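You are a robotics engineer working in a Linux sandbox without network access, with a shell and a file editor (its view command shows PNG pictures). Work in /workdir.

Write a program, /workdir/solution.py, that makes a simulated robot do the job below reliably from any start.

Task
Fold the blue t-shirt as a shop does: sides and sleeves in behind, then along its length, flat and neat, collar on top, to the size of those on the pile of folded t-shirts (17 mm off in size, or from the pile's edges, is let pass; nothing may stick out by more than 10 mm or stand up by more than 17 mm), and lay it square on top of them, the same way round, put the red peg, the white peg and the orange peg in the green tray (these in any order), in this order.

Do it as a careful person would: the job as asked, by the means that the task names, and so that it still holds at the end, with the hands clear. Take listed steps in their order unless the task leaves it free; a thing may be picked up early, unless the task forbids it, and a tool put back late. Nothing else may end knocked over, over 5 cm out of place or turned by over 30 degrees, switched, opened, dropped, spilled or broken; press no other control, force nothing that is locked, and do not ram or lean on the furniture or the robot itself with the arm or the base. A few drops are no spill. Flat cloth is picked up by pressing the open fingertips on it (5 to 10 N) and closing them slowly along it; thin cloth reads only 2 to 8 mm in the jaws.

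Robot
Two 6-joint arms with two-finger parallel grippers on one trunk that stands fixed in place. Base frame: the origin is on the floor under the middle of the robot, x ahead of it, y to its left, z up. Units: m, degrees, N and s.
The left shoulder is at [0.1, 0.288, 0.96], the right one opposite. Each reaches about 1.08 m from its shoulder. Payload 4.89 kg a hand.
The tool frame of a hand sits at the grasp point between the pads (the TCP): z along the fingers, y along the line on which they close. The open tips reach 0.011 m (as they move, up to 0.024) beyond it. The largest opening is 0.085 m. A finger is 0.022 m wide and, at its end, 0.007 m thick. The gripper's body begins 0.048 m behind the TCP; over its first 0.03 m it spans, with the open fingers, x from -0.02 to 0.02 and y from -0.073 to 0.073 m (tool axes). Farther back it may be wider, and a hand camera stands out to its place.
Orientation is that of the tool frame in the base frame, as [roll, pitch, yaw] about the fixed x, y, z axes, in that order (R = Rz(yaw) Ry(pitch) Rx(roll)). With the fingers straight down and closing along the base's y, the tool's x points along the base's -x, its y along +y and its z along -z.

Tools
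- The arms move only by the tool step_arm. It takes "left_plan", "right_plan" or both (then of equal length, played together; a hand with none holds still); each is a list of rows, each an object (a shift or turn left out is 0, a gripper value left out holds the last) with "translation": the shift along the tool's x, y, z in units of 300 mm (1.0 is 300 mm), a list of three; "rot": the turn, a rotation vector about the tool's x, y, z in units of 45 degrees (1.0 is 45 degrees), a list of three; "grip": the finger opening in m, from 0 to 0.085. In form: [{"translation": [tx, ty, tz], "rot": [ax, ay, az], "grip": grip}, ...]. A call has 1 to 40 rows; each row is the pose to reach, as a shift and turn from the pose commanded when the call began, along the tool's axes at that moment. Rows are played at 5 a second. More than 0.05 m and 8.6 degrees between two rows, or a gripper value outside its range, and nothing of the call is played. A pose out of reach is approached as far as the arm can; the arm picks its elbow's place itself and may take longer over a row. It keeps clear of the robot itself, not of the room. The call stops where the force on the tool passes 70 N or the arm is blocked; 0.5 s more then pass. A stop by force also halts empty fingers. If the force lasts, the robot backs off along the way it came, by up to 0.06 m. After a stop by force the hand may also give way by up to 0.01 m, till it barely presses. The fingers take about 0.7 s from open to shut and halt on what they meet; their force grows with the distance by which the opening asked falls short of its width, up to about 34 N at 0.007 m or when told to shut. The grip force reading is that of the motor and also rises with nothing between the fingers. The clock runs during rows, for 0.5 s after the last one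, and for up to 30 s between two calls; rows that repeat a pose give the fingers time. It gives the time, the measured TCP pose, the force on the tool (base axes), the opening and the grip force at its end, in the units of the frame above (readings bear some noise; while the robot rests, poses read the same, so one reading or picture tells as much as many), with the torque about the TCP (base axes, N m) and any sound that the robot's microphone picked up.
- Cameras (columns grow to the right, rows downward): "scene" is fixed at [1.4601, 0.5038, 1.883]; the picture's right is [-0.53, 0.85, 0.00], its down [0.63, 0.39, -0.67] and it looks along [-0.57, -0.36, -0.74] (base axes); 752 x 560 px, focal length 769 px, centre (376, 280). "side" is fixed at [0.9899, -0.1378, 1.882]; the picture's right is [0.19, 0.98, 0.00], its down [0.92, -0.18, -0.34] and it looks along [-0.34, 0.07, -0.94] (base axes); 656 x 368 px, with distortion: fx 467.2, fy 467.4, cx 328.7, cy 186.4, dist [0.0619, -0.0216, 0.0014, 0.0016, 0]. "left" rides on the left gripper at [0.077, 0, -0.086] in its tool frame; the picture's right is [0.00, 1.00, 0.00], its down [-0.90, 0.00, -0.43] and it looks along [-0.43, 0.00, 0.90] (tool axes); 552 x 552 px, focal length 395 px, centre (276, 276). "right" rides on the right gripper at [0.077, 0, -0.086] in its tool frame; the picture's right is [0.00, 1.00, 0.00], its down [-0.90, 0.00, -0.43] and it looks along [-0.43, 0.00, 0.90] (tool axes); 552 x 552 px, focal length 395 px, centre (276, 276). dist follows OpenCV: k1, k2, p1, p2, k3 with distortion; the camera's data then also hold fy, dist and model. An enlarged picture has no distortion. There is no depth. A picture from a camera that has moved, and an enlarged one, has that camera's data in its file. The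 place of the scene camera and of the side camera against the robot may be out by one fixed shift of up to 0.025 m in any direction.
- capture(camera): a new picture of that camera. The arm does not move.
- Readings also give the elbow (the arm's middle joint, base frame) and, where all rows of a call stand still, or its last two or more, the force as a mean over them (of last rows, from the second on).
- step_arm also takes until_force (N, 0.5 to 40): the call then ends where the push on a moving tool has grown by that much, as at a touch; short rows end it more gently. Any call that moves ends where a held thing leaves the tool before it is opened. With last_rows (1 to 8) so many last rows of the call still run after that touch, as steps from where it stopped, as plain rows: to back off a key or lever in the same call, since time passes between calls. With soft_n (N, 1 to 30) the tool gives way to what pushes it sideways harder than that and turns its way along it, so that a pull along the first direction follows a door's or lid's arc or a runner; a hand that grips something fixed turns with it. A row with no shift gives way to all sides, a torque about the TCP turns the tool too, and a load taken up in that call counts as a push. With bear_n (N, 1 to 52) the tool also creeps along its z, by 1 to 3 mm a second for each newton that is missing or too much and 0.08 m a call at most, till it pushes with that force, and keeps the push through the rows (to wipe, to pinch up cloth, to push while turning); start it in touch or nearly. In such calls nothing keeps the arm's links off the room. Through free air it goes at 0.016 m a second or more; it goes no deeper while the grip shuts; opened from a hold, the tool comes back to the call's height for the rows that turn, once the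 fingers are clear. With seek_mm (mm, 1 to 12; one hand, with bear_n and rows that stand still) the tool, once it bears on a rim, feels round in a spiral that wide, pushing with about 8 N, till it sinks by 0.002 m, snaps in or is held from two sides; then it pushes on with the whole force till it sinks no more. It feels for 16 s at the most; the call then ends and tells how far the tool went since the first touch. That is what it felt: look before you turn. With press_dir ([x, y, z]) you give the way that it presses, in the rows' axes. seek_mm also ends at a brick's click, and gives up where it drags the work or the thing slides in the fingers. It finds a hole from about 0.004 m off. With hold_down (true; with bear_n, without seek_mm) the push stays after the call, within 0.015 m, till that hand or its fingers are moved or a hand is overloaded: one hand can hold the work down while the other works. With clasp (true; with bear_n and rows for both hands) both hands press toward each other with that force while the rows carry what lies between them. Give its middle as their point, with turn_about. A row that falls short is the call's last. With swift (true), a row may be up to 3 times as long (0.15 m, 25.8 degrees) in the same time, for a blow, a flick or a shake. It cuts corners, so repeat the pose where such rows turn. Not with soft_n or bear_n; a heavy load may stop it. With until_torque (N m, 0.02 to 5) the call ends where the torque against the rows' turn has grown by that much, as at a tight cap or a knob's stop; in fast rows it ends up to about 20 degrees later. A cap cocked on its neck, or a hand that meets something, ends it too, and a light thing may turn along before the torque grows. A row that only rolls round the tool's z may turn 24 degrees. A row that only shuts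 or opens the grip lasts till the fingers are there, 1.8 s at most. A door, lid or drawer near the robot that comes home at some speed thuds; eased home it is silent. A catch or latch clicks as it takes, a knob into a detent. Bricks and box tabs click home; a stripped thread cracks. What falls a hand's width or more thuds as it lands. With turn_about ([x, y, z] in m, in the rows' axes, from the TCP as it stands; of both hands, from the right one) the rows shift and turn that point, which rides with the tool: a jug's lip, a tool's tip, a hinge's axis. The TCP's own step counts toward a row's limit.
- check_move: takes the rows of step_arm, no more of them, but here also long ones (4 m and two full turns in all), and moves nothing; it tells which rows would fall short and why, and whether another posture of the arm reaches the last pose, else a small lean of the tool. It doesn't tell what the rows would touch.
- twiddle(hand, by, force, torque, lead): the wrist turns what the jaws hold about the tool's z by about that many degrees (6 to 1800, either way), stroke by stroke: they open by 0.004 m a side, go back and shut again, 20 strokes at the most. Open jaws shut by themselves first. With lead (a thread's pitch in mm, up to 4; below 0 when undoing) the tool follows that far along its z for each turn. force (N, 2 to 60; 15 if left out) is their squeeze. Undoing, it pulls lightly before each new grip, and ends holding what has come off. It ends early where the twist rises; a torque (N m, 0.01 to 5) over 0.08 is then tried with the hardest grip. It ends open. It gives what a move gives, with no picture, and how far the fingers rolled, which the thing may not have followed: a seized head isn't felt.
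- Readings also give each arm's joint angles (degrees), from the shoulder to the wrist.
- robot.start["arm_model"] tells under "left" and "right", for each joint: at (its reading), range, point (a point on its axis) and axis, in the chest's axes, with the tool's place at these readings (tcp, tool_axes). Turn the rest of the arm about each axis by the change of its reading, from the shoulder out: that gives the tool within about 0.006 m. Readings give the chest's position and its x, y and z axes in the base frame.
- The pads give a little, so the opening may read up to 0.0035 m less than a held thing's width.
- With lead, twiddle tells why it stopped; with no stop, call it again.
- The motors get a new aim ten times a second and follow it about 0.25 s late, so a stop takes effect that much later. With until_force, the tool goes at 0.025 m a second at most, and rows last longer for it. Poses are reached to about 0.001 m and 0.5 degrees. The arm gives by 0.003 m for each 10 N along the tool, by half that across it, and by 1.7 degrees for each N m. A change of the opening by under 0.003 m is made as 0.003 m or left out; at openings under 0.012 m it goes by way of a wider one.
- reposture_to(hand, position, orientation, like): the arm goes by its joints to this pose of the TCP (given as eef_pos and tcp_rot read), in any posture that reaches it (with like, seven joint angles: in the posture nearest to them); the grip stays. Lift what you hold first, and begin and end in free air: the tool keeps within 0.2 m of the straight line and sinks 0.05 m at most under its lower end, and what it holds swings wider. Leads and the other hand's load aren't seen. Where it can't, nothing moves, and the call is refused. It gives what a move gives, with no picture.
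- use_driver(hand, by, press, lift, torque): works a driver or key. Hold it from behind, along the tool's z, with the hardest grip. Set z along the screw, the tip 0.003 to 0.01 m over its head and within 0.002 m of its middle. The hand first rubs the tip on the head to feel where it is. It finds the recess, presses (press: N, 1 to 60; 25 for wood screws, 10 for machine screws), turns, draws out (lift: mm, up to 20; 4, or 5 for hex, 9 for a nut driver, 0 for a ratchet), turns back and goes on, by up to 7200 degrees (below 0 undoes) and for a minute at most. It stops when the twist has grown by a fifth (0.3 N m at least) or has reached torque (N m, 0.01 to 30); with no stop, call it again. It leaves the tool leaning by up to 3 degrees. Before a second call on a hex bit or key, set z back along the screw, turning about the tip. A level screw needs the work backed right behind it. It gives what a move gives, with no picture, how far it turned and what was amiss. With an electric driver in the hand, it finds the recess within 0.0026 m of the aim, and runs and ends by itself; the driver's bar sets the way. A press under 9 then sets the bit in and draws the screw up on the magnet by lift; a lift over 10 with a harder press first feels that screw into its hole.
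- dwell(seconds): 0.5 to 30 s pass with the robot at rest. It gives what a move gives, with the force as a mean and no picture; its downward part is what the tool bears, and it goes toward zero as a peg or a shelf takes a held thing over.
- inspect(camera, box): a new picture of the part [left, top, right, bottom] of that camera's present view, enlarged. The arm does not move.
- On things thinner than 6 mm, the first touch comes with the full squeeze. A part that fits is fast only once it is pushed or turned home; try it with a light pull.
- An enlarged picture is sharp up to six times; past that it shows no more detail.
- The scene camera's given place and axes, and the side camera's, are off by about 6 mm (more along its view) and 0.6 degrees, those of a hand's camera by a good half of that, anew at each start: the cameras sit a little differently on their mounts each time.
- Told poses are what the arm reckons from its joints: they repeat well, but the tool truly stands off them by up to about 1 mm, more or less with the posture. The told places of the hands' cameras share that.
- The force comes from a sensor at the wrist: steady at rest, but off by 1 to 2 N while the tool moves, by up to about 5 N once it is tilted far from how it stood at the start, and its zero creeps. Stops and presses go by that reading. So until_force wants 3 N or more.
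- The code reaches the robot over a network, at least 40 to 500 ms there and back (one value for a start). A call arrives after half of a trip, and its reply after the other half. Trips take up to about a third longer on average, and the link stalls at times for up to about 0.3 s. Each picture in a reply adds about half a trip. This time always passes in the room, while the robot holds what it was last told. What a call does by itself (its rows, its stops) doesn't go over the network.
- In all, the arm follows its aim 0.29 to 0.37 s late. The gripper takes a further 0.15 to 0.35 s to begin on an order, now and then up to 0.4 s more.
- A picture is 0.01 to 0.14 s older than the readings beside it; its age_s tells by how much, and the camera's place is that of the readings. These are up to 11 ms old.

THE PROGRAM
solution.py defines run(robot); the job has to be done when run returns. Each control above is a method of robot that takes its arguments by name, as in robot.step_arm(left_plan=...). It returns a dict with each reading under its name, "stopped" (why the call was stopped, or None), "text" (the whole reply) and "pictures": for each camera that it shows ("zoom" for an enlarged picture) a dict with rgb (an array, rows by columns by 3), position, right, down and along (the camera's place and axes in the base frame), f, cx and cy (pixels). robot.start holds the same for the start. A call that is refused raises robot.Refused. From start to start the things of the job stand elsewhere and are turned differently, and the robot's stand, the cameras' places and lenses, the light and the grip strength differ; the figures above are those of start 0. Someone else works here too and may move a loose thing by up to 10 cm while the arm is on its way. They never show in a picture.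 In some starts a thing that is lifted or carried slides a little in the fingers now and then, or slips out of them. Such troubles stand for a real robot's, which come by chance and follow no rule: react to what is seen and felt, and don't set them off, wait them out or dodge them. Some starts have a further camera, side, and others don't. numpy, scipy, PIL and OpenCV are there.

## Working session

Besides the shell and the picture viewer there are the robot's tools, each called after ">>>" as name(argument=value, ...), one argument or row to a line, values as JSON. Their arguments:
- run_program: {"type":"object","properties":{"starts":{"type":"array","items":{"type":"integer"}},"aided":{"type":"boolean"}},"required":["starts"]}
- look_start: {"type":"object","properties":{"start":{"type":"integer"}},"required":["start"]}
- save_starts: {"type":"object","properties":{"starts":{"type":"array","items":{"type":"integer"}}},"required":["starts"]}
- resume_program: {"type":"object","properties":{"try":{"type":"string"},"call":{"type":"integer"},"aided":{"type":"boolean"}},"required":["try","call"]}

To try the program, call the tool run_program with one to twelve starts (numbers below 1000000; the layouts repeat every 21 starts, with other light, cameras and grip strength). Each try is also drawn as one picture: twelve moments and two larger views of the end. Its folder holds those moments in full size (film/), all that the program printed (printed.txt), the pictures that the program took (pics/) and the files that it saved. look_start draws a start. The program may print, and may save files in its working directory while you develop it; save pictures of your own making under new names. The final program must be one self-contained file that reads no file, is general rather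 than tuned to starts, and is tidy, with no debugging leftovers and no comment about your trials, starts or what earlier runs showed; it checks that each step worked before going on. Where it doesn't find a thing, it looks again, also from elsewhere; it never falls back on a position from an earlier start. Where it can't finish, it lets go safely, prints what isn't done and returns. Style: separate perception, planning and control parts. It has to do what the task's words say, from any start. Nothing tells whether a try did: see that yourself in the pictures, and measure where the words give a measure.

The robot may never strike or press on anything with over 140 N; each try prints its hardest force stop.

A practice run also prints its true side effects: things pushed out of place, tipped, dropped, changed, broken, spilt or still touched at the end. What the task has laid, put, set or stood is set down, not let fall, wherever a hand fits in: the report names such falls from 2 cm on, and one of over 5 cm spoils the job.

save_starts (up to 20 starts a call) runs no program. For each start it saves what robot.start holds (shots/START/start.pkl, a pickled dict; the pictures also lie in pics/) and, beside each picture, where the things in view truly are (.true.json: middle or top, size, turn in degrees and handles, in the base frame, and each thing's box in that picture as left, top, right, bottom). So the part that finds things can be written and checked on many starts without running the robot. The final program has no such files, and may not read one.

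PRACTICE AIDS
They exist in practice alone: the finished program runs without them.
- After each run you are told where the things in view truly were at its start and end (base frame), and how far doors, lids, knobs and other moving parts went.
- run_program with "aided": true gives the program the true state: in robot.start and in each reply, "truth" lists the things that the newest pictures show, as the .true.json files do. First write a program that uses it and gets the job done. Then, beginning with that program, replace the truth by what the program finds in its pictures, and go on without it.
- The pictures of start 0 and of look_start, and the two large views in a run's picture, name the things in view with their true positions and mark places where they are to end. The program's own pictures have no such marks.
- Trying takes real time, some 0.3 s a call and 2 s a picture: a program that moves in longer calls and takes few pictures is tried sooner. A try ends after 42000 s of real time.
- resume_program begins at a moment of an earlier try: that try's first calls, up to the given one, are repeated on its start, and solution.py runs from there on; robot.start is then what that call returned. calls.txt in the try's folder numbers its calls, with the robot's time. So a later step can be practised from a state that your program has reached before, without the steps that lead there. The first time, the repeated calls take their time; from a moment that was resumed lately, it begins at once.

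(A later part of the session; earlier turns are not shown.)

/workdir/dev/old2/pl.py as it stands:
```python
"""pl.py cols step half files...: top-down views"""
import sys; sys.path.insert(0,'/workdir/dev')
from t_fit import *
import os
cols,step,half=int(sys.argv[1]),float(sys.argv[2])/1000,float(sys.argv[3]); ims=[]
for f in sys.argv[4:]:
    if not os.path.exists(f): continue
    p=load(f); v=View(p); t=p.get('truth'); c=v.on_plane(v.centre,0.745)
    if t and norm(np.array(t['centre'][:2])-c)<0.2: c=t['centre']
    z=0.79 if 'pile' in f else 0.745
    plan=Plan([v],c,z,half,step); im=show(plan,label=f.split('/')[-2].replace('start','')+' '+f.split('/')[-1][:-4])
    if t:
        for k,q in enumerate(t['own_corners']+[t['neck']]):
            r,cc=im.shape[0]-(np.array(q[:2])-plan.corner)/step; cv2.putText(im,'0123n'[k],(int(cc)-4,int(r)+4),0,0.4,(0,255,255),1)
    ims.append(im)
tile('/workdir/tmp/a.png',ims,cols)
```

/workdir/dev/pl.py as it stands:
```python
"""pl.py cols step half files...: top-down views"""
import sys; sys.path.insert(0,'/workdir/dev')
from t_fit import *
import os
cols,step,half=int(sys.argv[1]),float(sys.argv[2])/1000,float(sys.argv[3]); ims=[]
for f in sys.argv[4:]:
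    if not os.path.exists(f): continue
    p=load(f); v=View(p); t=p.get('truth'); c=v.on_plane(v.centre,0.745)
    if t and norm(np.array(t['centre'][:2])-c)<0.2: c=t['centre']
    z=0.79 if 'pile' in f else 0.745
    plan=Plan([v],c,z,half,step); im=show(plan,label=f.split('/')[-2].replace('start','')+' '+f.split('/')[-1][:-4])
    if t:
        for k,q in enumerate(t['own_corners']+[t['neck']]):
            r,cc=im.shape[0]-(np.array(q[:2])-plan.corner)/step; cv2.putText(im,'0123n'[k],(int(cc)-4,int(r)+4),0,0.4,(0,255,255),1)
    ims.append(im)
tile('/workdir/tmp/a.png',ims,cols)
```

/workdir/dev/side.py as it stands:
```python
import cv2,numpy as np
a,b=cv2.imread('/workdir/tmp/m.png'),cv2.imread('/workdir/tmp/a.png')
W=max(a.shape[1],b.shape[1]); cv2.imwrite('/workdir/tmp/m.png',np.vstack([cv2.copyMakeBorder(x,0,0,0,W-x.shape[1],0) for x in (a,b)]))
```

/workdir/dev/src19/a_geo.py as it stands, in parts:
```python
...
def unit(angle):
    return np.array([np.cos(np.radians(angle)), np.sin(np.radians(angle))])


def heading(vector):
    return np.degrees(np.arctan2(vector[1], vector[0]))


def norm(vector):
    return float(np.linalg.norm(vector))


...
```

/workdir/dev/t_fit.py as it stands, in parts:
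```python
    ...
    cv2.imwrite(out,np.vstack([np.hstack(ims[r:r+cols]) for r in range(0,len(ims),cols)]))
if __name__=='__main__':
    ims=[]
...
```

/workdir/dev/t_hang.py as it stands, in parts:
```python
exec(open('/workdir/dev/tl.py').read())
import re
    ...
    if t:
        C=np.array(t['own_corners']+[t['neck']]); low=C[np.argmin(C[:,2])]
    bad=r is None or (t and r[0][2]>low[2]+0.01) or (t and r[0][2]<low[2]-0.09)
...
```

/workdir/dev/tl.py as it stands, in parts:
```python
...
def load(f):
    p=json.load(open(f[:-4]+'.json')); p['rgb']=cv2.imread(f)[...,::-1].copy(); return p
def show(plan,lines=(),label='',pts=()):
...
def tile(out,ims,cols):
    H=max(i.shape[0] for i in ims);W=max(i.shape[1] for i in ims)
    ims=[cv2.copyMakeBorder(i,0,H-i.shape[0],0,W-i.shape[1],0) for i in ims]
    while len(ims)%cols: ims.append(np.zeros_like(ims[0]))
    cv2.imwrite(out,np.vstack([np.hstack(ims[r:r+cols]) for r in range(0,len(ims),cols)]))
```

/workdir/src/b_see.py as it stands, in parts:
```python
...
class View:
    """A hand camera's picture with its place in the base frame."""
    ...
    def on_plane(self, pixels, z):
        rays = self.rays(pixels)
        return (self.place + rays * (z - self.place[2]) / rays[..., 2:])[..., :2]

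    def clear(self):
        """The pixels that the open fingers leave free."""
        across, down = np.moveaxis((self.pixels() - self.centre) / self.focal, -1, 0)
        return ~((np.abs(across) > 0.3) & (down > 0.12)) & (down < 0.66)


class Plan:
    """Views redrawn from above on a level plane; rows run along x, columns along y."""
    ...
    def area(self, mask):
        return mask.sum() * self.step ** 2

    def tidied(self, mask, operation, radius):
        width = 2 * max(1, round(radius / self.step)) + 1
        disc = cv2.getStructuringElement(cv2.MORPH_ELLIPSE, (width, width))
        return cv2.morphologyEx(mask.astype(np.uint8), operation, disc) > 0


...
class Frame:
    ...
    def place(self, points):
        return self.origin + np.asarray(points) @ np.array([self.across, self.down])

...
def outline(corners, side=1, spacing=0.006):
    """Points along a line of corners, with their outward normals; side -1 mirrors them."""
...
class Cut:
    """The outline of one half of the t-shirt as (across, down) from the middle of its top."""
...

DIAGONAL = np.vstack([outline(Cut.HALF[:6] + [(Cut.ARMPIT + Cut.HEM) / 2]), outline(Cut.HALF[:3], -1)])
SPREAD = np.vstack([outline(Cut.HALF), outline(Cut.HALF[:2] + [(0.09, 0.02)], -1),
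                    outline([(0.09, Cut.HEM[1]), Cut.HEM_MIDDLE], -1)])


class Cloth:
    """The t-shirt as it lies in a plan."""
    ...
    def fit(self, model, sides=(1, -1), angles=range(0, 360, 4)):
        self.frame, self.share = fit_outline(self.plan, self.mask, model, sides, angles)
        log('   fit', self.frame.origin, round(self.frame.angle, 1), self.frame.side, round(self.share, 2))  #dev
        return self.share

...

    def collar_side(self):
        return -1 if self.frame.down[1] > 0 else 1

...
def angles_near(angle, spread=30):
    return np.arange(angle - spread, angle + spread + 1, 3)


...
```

```bash
cd /workdir && cp -r src dev/src27 && python - <<'EOF'
import re
p='src/b_see.py'; s=open(p).read()
s=s.replace('''DIAGONAL = np.vstack([outline(Cut.HALF[:6] + [(Cut.ARMPIT + Cut.HEM) / 2]), outline(Cut.HALF[:3], -1)])
SPREAD = np.vstack([outline(Cut.HALF), outline(Cut.HALF[:2] + [(0.09, 0.02)], -1),
                    outline([(0.09, Cut.HEM[1]), Cut.HEM_MIDDLE], -1)])
''','''NECK_LINE = outline(Cut.HALF[:2] + [(0.09, 0.02)], -1)
SPREAD = np.vstack([outline(Cut.HALF), NECK_LINE, outline([(0.09, Cut.HEM[1]), Cut.HEM_MIDDLE], -1)])
TOP = np.vstack([outline(Cut.HALF[:4] + [(Cut.CUFF_TOP + Cut.CUFF_LOW) / 2]), NECK_LINE])
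BOTTOM = outline([(Cut.HEM[0], 0.33), Cut.HEM, (-0.12, Cut.HEM[1])])
''')
s=s.replace('''    def collar_side(self):''','''    def corner_near(self, point, radius):
        """The sharpest corner of the cloth near a point, the way from it into the cloth, and its angle."""
        rim = self.plan.xy[self.mask & ~ndimage.binary_erosion(self.mask)]
        rim = rim[np.linalg.norm(rim - point, axis=1) < radius]
        if len(rim) == 0:
            return point, 0.0, 360.0
        around = np.linalg.norm(self.points - rim[:, None], axis=-1) < 0.035
        best = np.argmin(around.sum(1))
        share = self.plan.area(around[best]) / (np.pi * 0.035 ** 2)
        return rim[best], heading(self.points[around[best]].mean(0) - rim[best]), 360 * share

    def far_side(self):
        """The shoulder and the hem corner of the far side, each with the heading along which to pinch it.

        The frame is fitted to the whole side, or else to its top or its bottom; None if no side lies free.
        """
        inner = self.plan.xy[self.plan.tidied(self.mask, cv2.MORPH_ERODE, 0.008)]
        for (model, least), side in itertools.product(((SPREAD, 0.62), (TOP, 0.8), (BOTTOM, 0.85)), (1, -1)):
            if self.fit(model, (side,), angles_near(-90 * side, 69)) > least:
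                distances = np.linalg.norm(inner - self.frame.place(Cut.SHOULDER + [-0.004, 0.014]), axis=1)
                shoulder = inner[np.argmin(distances)]
                corner, inward, angle = self.corner_near(self.frame.place(Cut.HEM), 0.085)
                log('   side', round(distances.min(), 3), round(angle), round(norm(corner - shoulder), 3))  #dev
                if distances.min() < 0.035 and angle < 118 and 0.31 < norm(corner - shoulder) < 0.41:
                    across = self.frame.angle + 90
                    return [(shoulder, across), (corner + 0.021 * unit(inward), across) if angle > 80 else
                            (corner + 0.014 * unit(inward), inward + 90)]
        return None

    def collar_side(self):''')
open(p,'w').write(s)
EOF
cat > dev/t_state.py <<'EOF'
"""t_state.py cols files: states with the decision"""
exec(open('/workdir/dev/tl.py').read())
LOG=[]
def log(*a): LOG.append(a)
def cloth_of(f):
    p=load(f); v=View(p,np.array(p.get('gains',1.0))); t=p.get('truth'); c=v.on_plane(v.centre,0.745)
    if t and norm(np.array(t['centre'][:2])-c)<0.25: c=np.array(t['centre'][:2])
    plan=Plan([v],c,0.744,0.3,0.002); return Cloth(plan,True),t
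def one(f):
    cl,t=cloth_of(f); plan=cl.plan; lines=[]; lab=f.split('/')[-2].replace('start','')[1:]+' '+f.split('/')[-1][1:4]; LOG.clear()
    h=cl.far_side(); nf=sum('fit' in l[0] for l in LOG); sd=[l[1:] for l in LOG if 'side' in l[0]]
    if h:
        lab+=f' {"SSTTBB"[nf-1]}{cl.share:.2f}'; lines=[(cl.frame.place([SPREAD,TOP,BOTTOM][(nf-1)//2][:,:2]),(255,255,255))]
        lines+=[([p+k*unit(a) for k in np.arange(-.02,.02,.002)],(0,0,255)) for p,a in h]
    im=show(plan,lines,lab)
    cv2.putText(im,' '.join(str(l[4]) for l in LOG if 'fit' in l[0]),(3,im.shape[0]-5),0,0.4,(255,255,255),1)
    for k,s in enumerate(sd): cv2.putText(im,' '.join(map(str,s)),(3,28+13*k),0,0.4,(0,0,0),1)
    if t:
        for k,q in enumerate(t['own_corners']+[t['neck']]):
            r,cc=im.shape[0]-(np.array(q[:2])-plan.corner)/plan.step; cv2.putText(im,'0123n'[k],(int(cc)-4,int(r)+4),0,0.45,(0,255,255),1)
    return im
if __name__=='__main__':
    from multiprocessing import Pool
    tile('/workdir/tmp/a.png',Pool(2).map(one,sys.argv[2:]),int(sys.argv[1]))
EOF
F=""; for s in 21 25 34 37 27 30; do F="$F $(ls runs/019_start$s/*state.png | tail -n +2)"; done; F=$(echo $F | tr ' ' '\n' | grep -vE '37/v(178|191|219)'); time python dev/t_state.py 6 $F
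```

```text
real	0m10.210s
user	0m18.430s
sys	0m0.762s
```

View /workdir/tmp/a.png

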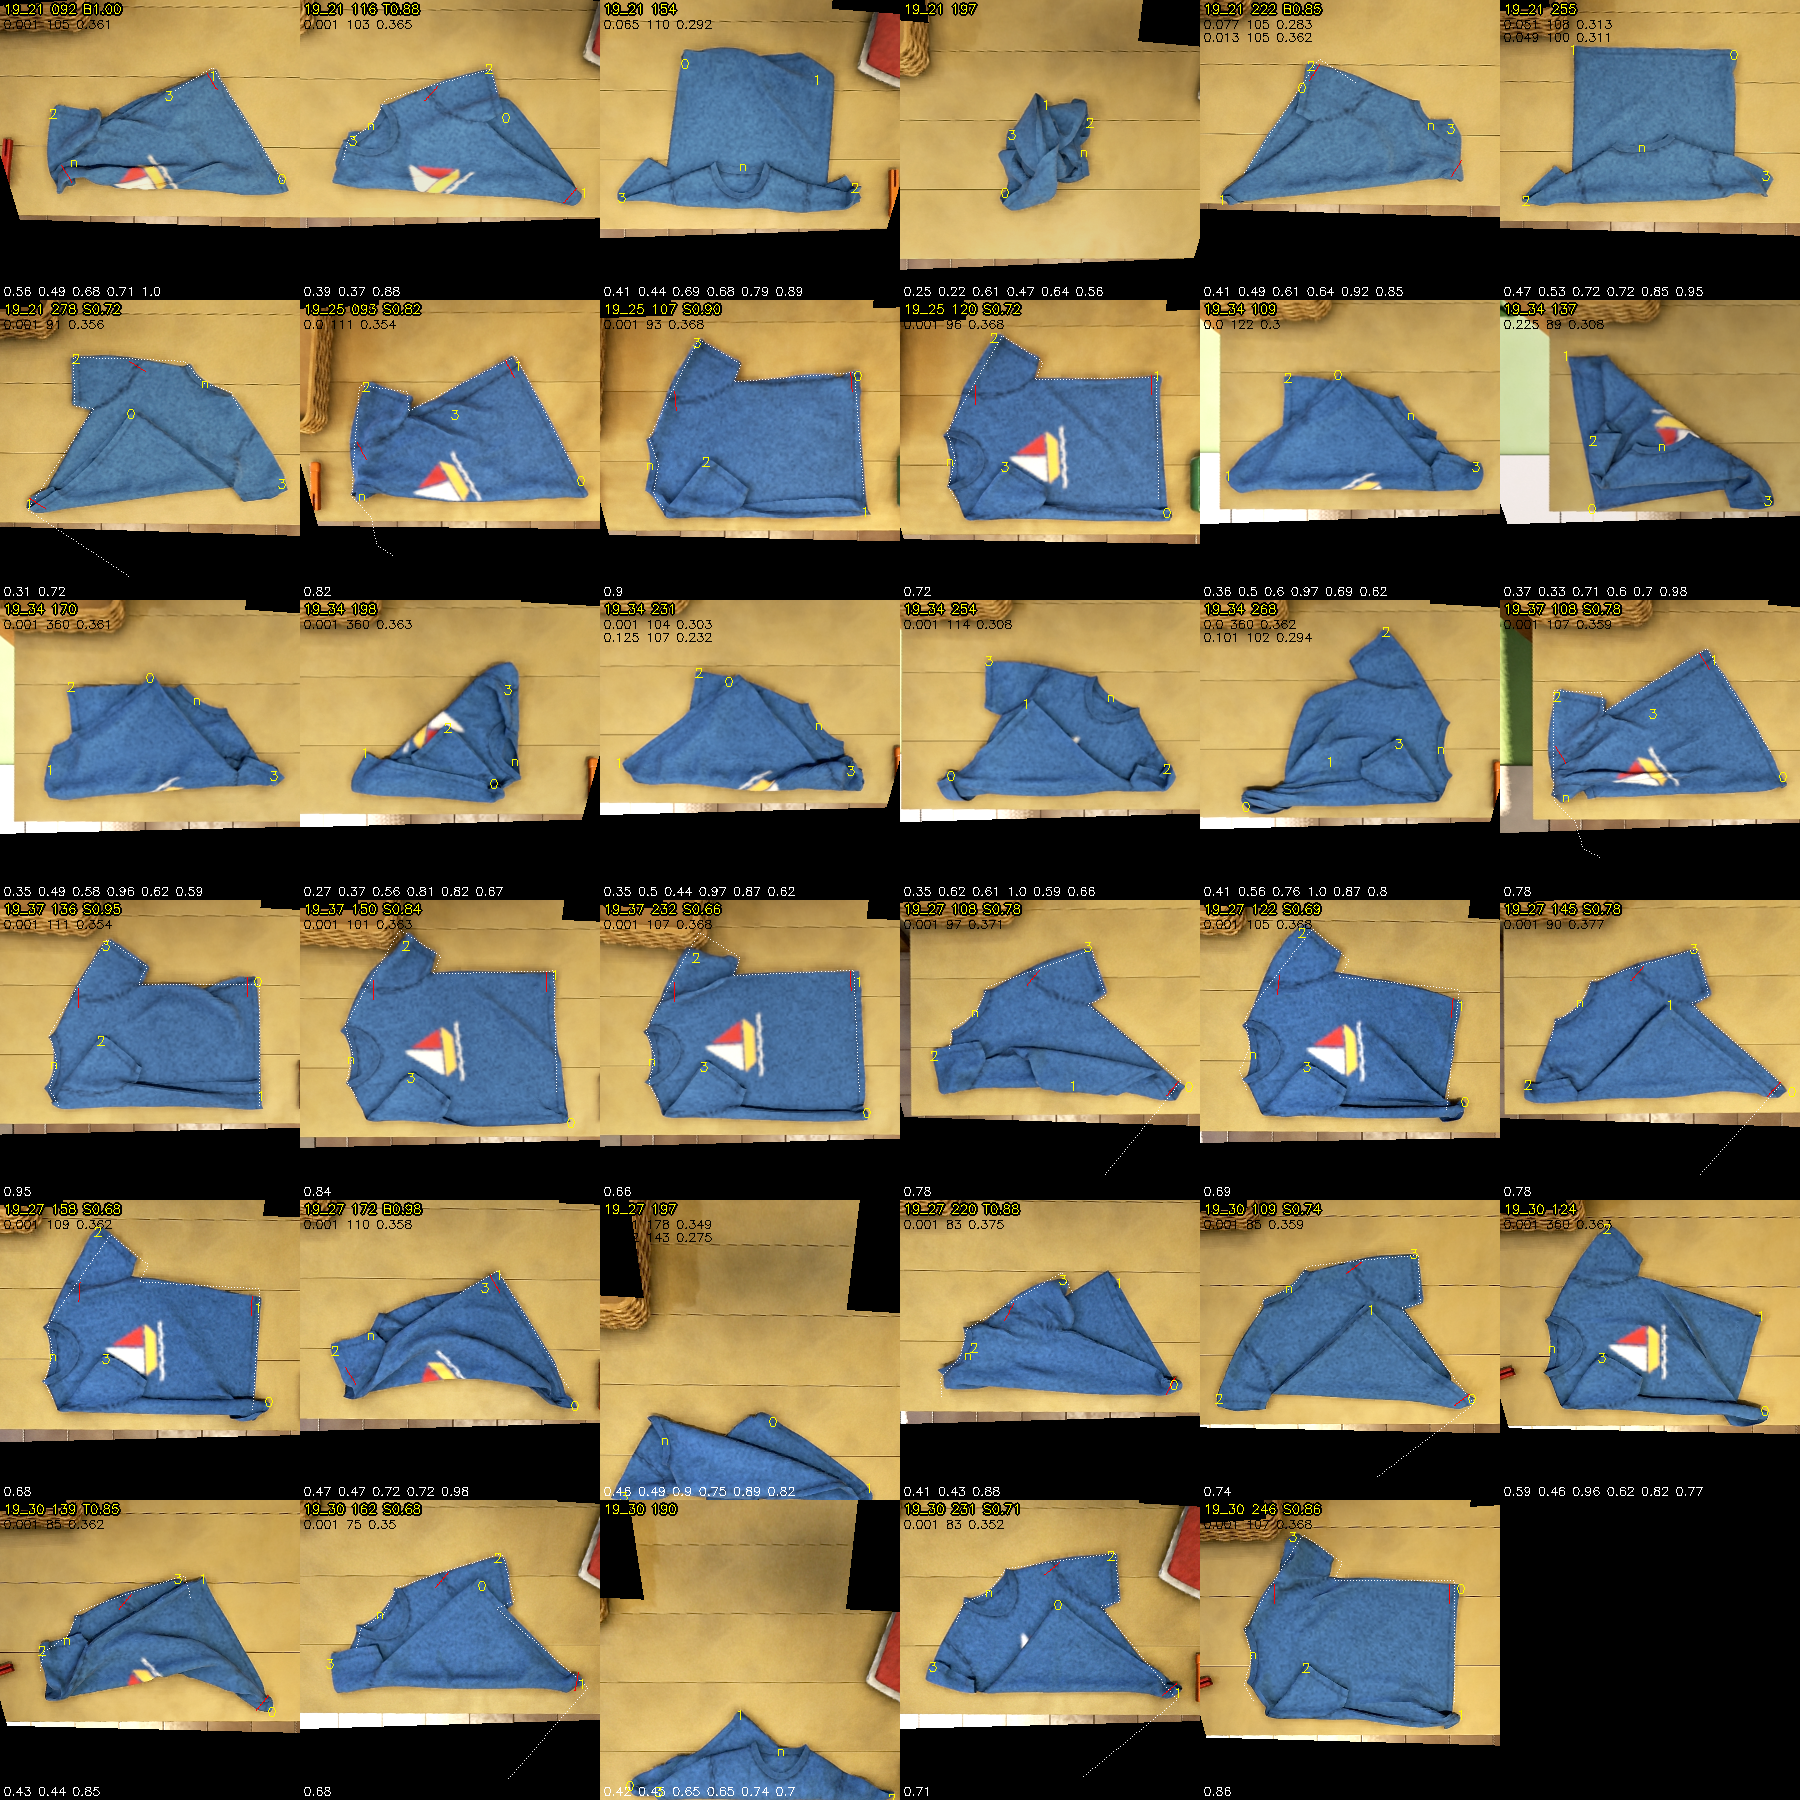

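```bash
cd /workdir && python - <<'EOF'
p='src/b_see.py'; s=open(p).read()
s=s.replace('''        """The shoulder and the hem corner of the far side, each with the heading along which to pinch it.

        The frame is fitted to the whole side, or else to its top or its bottom; None if no side lies free.
''','''        """The places at which to hold the far side: its shoulder and its hem corner; None if no side lies free.

        The frame is fitted to the whole side, or else to its top or its bottom.
''')
s=s.replace('(TOP, 0.8), (BOTTOM, 0.85))','(TOP, 0.8), (BOTTOM, 0.92))').replace('Cut.HEM), 0.085)','Cut.HEM), 0.12)')
s=s.replace('''0.31 < norm(corner - shoulder) < 0.41:
                    across = self.frame.angle + 90
                    return [(shoulder, across), (corner + 0.021 * unit(inward), across) if angle > 80 else
                            (corner + 0.014 * unit(inward), inward + 90)]''','''0.3 < norm(corner - shoulder) < 0.41:
                    return [shoulder, corner + 0.016 * unit(inward)]''')
open(p,'w').write(s)
p='dev/t_state.py'; s=open(p).read()
s=s.replace("lines+=[([p+k*unit(a) for k in np.arange(-.02,.02,.002)],(0,0,255)) for p,a in h]","lines+=[([p+k*cl.frame.across for k in np.arange(-.02,.02,.002)],(0,0,255)) for p in h]")
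open(p,'w').write(s)
EOF
F="runs/019_start30/v124_state.png"; for s in 31 23 28 32 29 39; do F="$F $(ls runs/019_start$s/*state.png | tail -n +2)"; done; F=$(echo $F | tr ' ' '\n' | grep -vE '32/v(189|217|245)|23/v201'); G=$(for d in runs/018_start*; do ls $d/*state.png 2>/dev/null | tail -n +2; done | head -22); python dev/t_state.py 7 $F $G
```

```text
(no output)
```

View /workdir/tmp/a.png

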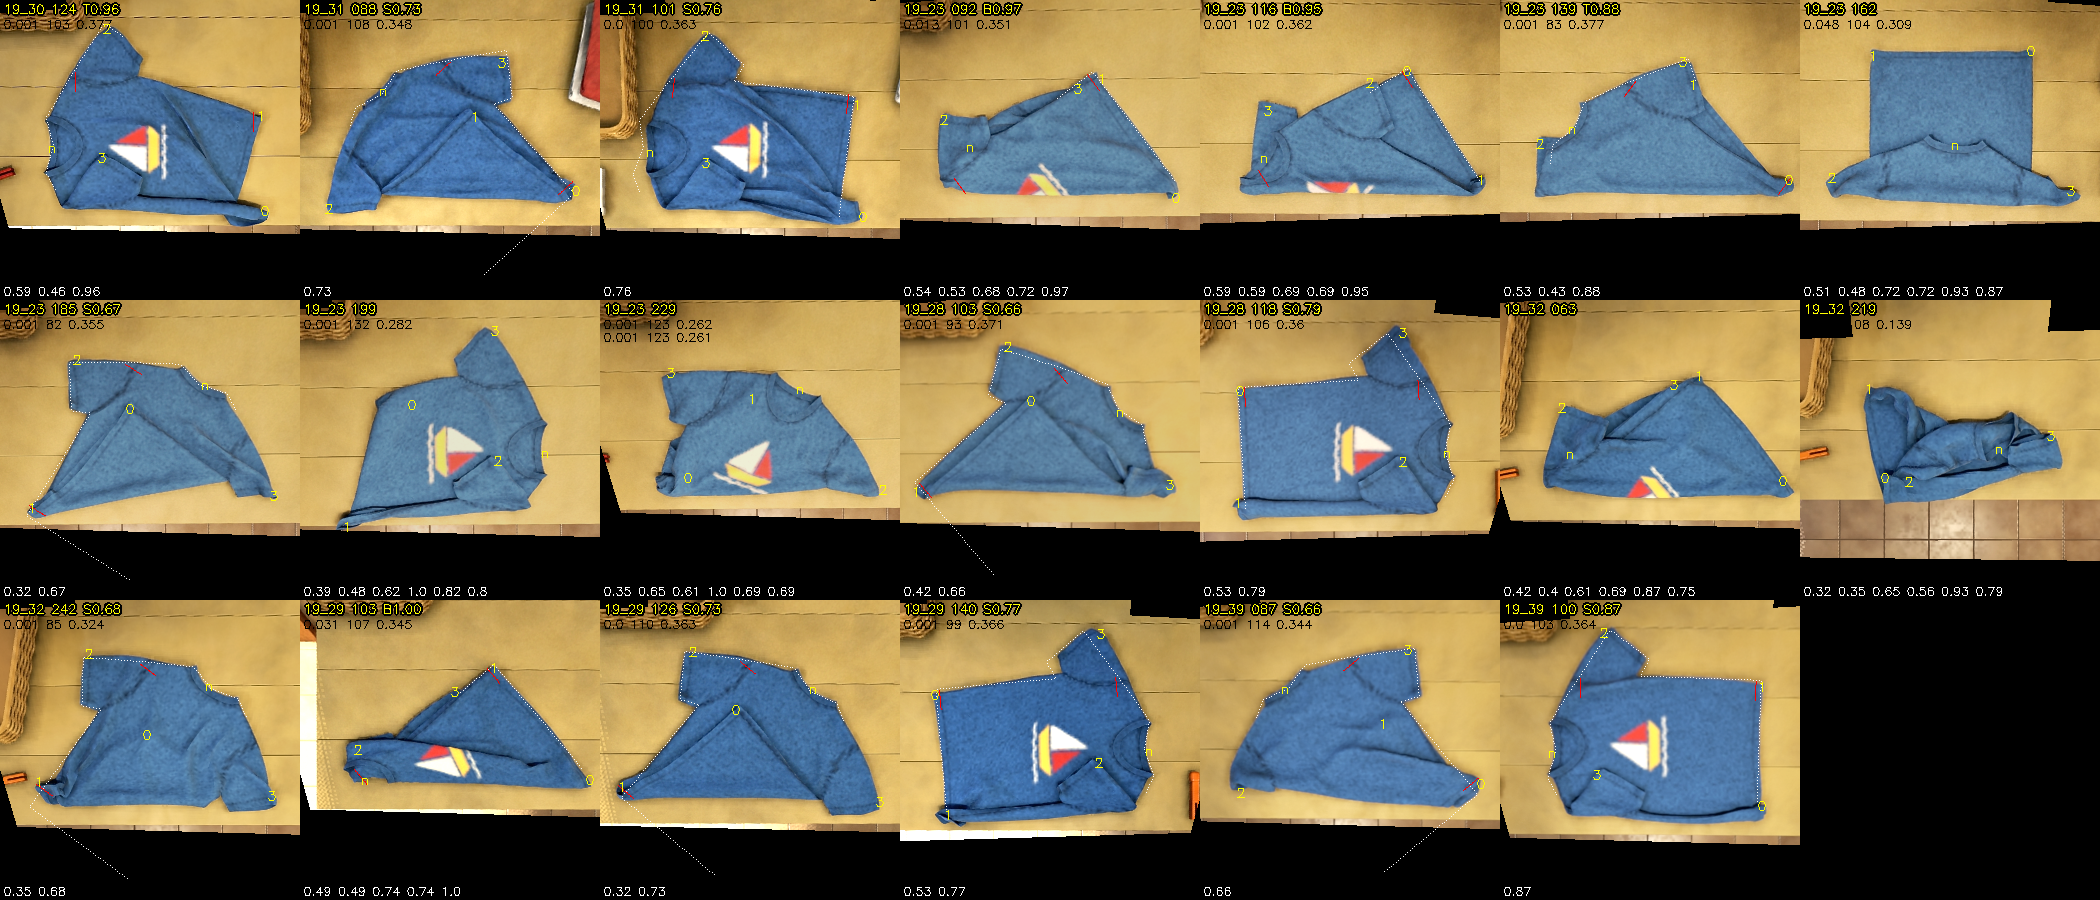

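```bash
cd /workdir && grep -hE 'near |cuff |folded ' runs/019_start{25,37,31,28,29,39}/log.txt | cut -c1-150; grep -hE 'folded |relief' runs/02[0-7]_start29/log.txt | cut -c1-150; python dev/pl.py 5 1.2 0.24 runs/019_start{25,31,28,29,39}/*_one.png runs/019_start{25,31,28,29,39}/*_strip.png
```

```text
   TRUE ('folded red t-shirt', [0.955, -0.068, 0.771], -73.0) ('folded white t-shirt', [0.953, -0.061, 0.75], -76.0)
   TRUE ('folded red t-shirt', [0.955, -0.25, 0.771], -73.0) ('folded white t-shirt', [0.953, -0.241, 0.75], -76.0)
   near [-0.103 -0.101 -0.098 -0.096 -0.098] corner [0.154 0.439]
   cuff [0.216 0.128]
   folded 0.425 [0.198 0.187 0.18  0.179 0.182] [0.105 0.095 0.09  0.09  0.091]
   folded 0.224 [0.196 0.194 0.19  0.189 0.189] [0.102 0.1   0.096 0.095 0.095]
   folded 0.223 [0.196 0.195 0.191 0.189 0.189] [0.102 0.1   0.097 0.095 0.095]
   TRUE ('folded red t-shirt', [0.955, -0.25, 0.771], -73.0) ('folded white t-shirt', [0.953, -0.241, 0.75], -76.0)
   TRUE ('folded red t-shirt', [0.718, 0.025, 0.771], -3.0) ('folded white t-shirt', [0.718, 0.024, 0.75], -6.0)
   folded 0.223 [0.196 0.195 0.191 0.189 0.189] [0.102 0.1   0.097 0.095 0.095]
   folded 0.243 [0.186 0.197 0.208 0.203 0.173] [0.093 0.103 0.112 0.11  0.091]
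   folded 0.21 [0.192 0.2   0.21  0.204 0.105] [0.097 0.104 0.111 0.112 0.03 ]
NOT DONE folding the t-shirt onto the pile the t-shirt is not folded to size
   TRUE ('folded red t-shirt', [0.718, 0.025, 0.771], -3.0) ('folded white t-shirt', [0.718, 0.024, 0.75], -6.0)
   TRUE ('folded red t-shirt', [0.953, -0.069, 0.771], -62.0) ('folded white t-shirt', [0.95, -0.07, 0.75], -65.0)
   near [-0.094 -0.091 -0.087 -0.088 -0.089] corner [0.165 0.414]
   cuff [0.222 0.121]
   near [-0.101 -0.101 -0.105 -0.107 -0.109] corner [0.156 0.423]
   cuff [0.211 0.115]
   near [-0.097 -0.096 -0.099 -0.1   -0.101] corner [0.155 0.426]
   cuff [0.209 0.127]
   near [-0.088 -0.094 -0.098 -0.101 -0.106] corner [0.153 0.429]
   cuff [0.213 0.122]
   TRUE ('folded red t-shirt', [0.925, -0.288, 0.771], -103.0) ('folded white t-shirt', [0.924, -0.287, 0.75], -106.0)
   TRUE ('folded red t-shirt', [0.925, -0.308, 0.771], -101.0) ('folded white t-shirt', [0.923, -0.309, 0.75], -103.0)
   near [-0.091 -0.09  -0.096 -0.097 -0.099] corner [0.156 0.424]
   cuff [0.218 0.116]
   folded 0.419 [0.19  0.18  0.182 0.176 0.171] [0.094 0.09  0.092 0.086 0.081]
   folded 0.217 [0.193 0.193 0.19  0.187 0.187] [0.097 0.096 0.094 0.092 0.096]
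   folded 0.213 [0.194 0.194 0.192 0.187 0.188] [0.099 0.097 0.094 0.092 0.096]
   TRUE ('folded red t-shirt', [0.925, -0.308, 0.771], -101.0) ('folded white t-shirt', [0.923, -0.309, 0.75], -103.0)
   TRUE ('folded red t-shirt', [0.722, -0.17, 0.771], -8.0) ('folded white t-shirt', [0.724, -0.171, 0.75], -11.0)
   TRUE ('folded red t-shirt', [0.714, -0.172, 0.771], -4.0) ('folded white t-shirt', [0.715, -0.173, 0.75], -7.0)
   folded 0.213 [0.195 0.194 0.192 0.189 0.187] [0.099 0.097 0.094 0.092 0.096]
   folded 0.182 [0.195 0.191 0.191 0.186 0.171] [0.097 0.093 0.094 0.094 0.082]
NOT DONE folding the t-shirt onto the pile the t-shirt is not folded to size
   TRUE ('folded red t-shirt', [0.714, -0.172, 0.771], -4.0) ('folded white t-shirt', [0.715, -0.173, 0.75], -7.0)
   TRUE ('folded red t-shirt', [0.888, -0.306, 0.771], -85.0) ('folded white t-shirt', [0.889, -0.3, 0.75], -88.0)
   TRUE ('folded red t-shirt', [0.886, -0.273, 0.771], -93.0) ('folded white t-shirt', [0.884, -0.275, 0.75], -95.0)
   TRUE ('folded red t-shirt', [0.885, -0.267, 0.771], -92.0) ('folded white t-shirt', [0.884, -0.268, 0.75], -94.0)
   TRUE ('folded red t-shirt', [0.881, -0.281, 0.771], -95.0) ('folded white t-shirt', [0.879, -0.285, 0.75], -97.0)
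   TRUE ('folded red t-shirt', [0.88, -0.275, 0.771], -94.0) ('folded white t-shirt', [0.879, -0.278, 0.75], -96.0)
   TRUE ('folded red t-shirt', [0.88, -0.269, 0.771], -93.0) ('folded white t-shirt', [0.879, -0.271, 0.75], -95.0)
   TRUE ('folded red t-shirt', [0.879, -0.263, 0.771], -92.0) ('folded white t-shirt', [0.878, -0.264, 0.75], -93.0)
   near [-0.092 -0.091 -0.095 -0.101 -0.103] corner [0.155 0.431]
   cuff [0.216 0.125]
   folded 0.423 [0.197 0.193 0.19  0.19  0.186] [0.1   0.096 0.094 0.094 0.094]
   folded 0.221 [0.201 0.201 0.197 0.193 0.196] [0.095 0.097 0.095 0.094 0.098]
   folded 0.221 [0.196 0.2   0.198 0.195 0.198] [0.1   0.102 0.098 0.095 0.093]
   TRUE ('folded red t-shirt', [0.952, -0.602, 0.771], -85.0) ('folded white t-shirt', [0.953, -0.597, 0.75], -88.0)
   TRUE ('folded red t-shirt', [0.765, -0.206, 0.771], -4.0) ('folded white t-shirt', [0.767, -0.208, 0.75], -7.0)
   folded 0.221 [0.196 0.2   0.198 0.195 0.197] [0.1   0.102 0.098 0.095 0.094]
   folded 0.212 [0.181 0.193 0.202 0.205 0.201] [0.093 0.093 0.099 0.104 0.106]
   TRUE ('folded red t-shirt', [0.765, -0.206, 0.771], -4.0) ('folded white t-shirt', [0.767, -0.208, 0.75], -7.0)
   TRUE ('folded red t-shirt', [0.946, -0.603, 0.771], -89.0) ('folded white t-shirt', [0.945, -0.601, 0.75], -91.0)
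   near [-0.094 -0.095 -0.097 -0.099 -0.1  ] corner [0.153 0.433]
   cuff [0.211 0.13 ]
   folded 0.421 [0.192 0.187 0.187 0.185 0.183] [0.097 0.093 0.093 0.092 0.092]
   folded 0.223 [0.191 0.191 0.194 0.193 0.192] [0.096 0.094 0.097 0.098 0.097]
   folded 0.225 [0.195 0.194 0.197 0.198 0.197] [0.099 0.098 0.101 0.104 0.103]
   TRUE ('folded red t-shirt', [0.916, -0.686, 0.771], -119.0) ('folded white t-shirt', [0.914, -0.678, 0.75], -122.0)
   TRUE ('folded red t-shirt', [0.716, -0.201, 0.771], -4.0) ('folded white t-shirt', [0.717, -0.202, 0.75], -7.0)
   folded 0.225 [0.194 0.194 0.197 0.198 0.197] [0.1   0.098 0.101 0.104 0.103]
   folded 0.195 [0.19  0.194 0.201 0.201 0.188] [0.095 0.097 0.103 0.108 0.1  ]
   folded 0.197 [0.185 0.189 0.194 0.195 0.189] [0.092 0.093 0.096 0.101 0.098]
   folded 0.2 [0.18  0.186 0.192 0.195 0.191] [0.091 0.093 0.095 0.099 0.099]
   folded 0.2 [0.18  0.183 0.19  0.193 0.19 ] [0.092 0.09  0.094 0.098 0.099]
   folded 0.201 [0.18  0.184 0.19  0.193 0.19 ] [0.092 0.092 0.094 0.1   0.099]
   TRUE ('folded red t-shirt', [0.715, -0.201, 0.771], -4.0) ('folded white t-shirt', [0.717, -0.202, 0.75], -7.0)
   TRUE ('folded red t-shirt', [0.901, -0.628, 0.771], -84.0) ('folded white t-shirt', [0.903, -0.622, 0.75], -87.0)
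   TRUE ('folded red t-shirt', [0.9, -0.692, 0.771], -103.0) ('folded white t-shirt', [0.9, -0.693, 0.75], -106.0)
   near [-0.09  -0.094 -0.099 -0.101 -0.105] corner [0.156 0.431]
   cuff [0.21  0.126]
   folded 0.42 [0.181 0.18  0.181 0.18  0.179] [0.089 0.09  0.092 0.092 0.087]
   folded 0.222 [0.184 0.185 0.186 0.187 0.19 ] [0.092 0.093 0.092 0.093 0.097]
   folded 0.221 [0.187 0.189 0.189 0.187 0.189] [0.093 0.094 0.093 0.092 0.096]
   TRUE ('folded red t-shirt', [0.917, -0.429, 0.771], -65.0) ('folded white t-shirt', [0.914, -0.429, 0.75], -67.0)
   TRUE ('folded red t-shirt', [0.722, -0.179, 0.771], -5.0) ('folded white t-shirt', [0.726, -0.182, 0.75], -8.0)
   TRUE ('folded red t-shirt', [0.714, -0.177, 0.771], -3.0) ('folded white t-shirt', [0.717, -0.18, 0.75], -6.0)
   folded 0.221 [0.187 0.189 0.189 0.187 0.189] [0.094 0.095 0.093 0.092 0.096]
   TRUE ('folded red t-shirt', [0.714, -0.177, 0.771], -3.0) ('folded white t-shirt', [0.717, -0.18, 0.75], -6.0)
   TRUE ('folded red t-shirt', [0.904, -0.427, 0.771], -75.0) ('folded white t-shirt', [0.904, -0.421, 0.75], -79.0)
   folded 0.421 [0.192 0.187 0.187 0.186 0.182] [0.097 0.093 0.093 0.093 0.091]
   folded 0.224 [0.182 0.189 0.193 0.194 0.192] [0.091 0.096 0.099 0.098 0.098]
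   folded 0.224 [0.18  0.188 0.192 0.192 0.191] [0.09  0.095 0.097 0.097 0.096]
   folded 0.221 [0.186 0.194 0.192 0.188 0.187] [0.093 0.096 0.095 0.094 0.094]
   folded 0.224 [0.18  0.188 0.192 0.192 0.191] [0.09  0.095 0.097 0.096 0.096]
   folded 0.234 [0.216 0.215 0.209 0.201 0.192] [0.093 0.094 0.096 0.094 0.093]
   folded 0.224 [0.18  0.188 0.192 0.192 0.191] [0.09  0.095 0.097 0.096 0.096]
   folded 0.224 [0.201 0.198 0.195 0.189 0.188] [0.104 0.103 0.101 0.097 0.094]
   folded 0.224 [0.18  0.188 0.192 0.192 0.191] [0.09  0.095 0.097 0.096 0.096]
   folded 0.223 [0.197 0.197 0.192 0.19  0.189] [0.095 0.096 0.096 0.095 0.095]
   folded 0.421 [0.192 0.187 0.187 0.186 0.182] [0.097 0.093 0.093 0.092 0.091]
   folded 0.218 [0.189 0.187 0.188 0.188 0.191] [0.093 0.094 0.094 0.094 0.096]
   relief [0.013 0.02  0.029 0.059 0.059] [ 0.647 -0.235] 1.603287935256958
   relief [0.013 0.019 0.029 0.034 0.058] [ 0.644 -0.214] 1.7596158981323242
   relief [0.012 0.018 0.028 0.031 0.058] [ 0.641 -0.283] 1.8822426795959473
   relief [0.011 0.017 0.028 0.032 0.057] [ 0.641 -0.289] 2.011309862136841
   relief [0.012 0.019 0.029 0.034 0.051] [ 0.644 -0.253] 1.8296148777008057
   relief [0.012 0.018 0.029 0.033 0.059] [ 0.641 -0.25 ] 1.8293492794036865
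   folded 0.421 [0.192 0.188 0.186 0.186 0.182] [0.097 0.093 0.093 0.092 0.091]
   folded 0.219 [0.194 0.185 0.188 0.191 0.189] [0.095 0.094 0.094 0.093 0.093]
   relief [0.015 0.025 0.033 0.042 0.043] [0.645 0.052] 1.7131760120391846
   relief [0.012 0.022 0.027 0.031 0.035] [ 0.789 -0.032] 1.4976351261138916
   relief [0.014 0.022 0.028 0.029 0.03 ] [0.756 0.055] 1.5876152515411377
   relief [0.015 0.022 0.027 0.03  0.039] [0.729 0.124] 2.1949737071990967
```

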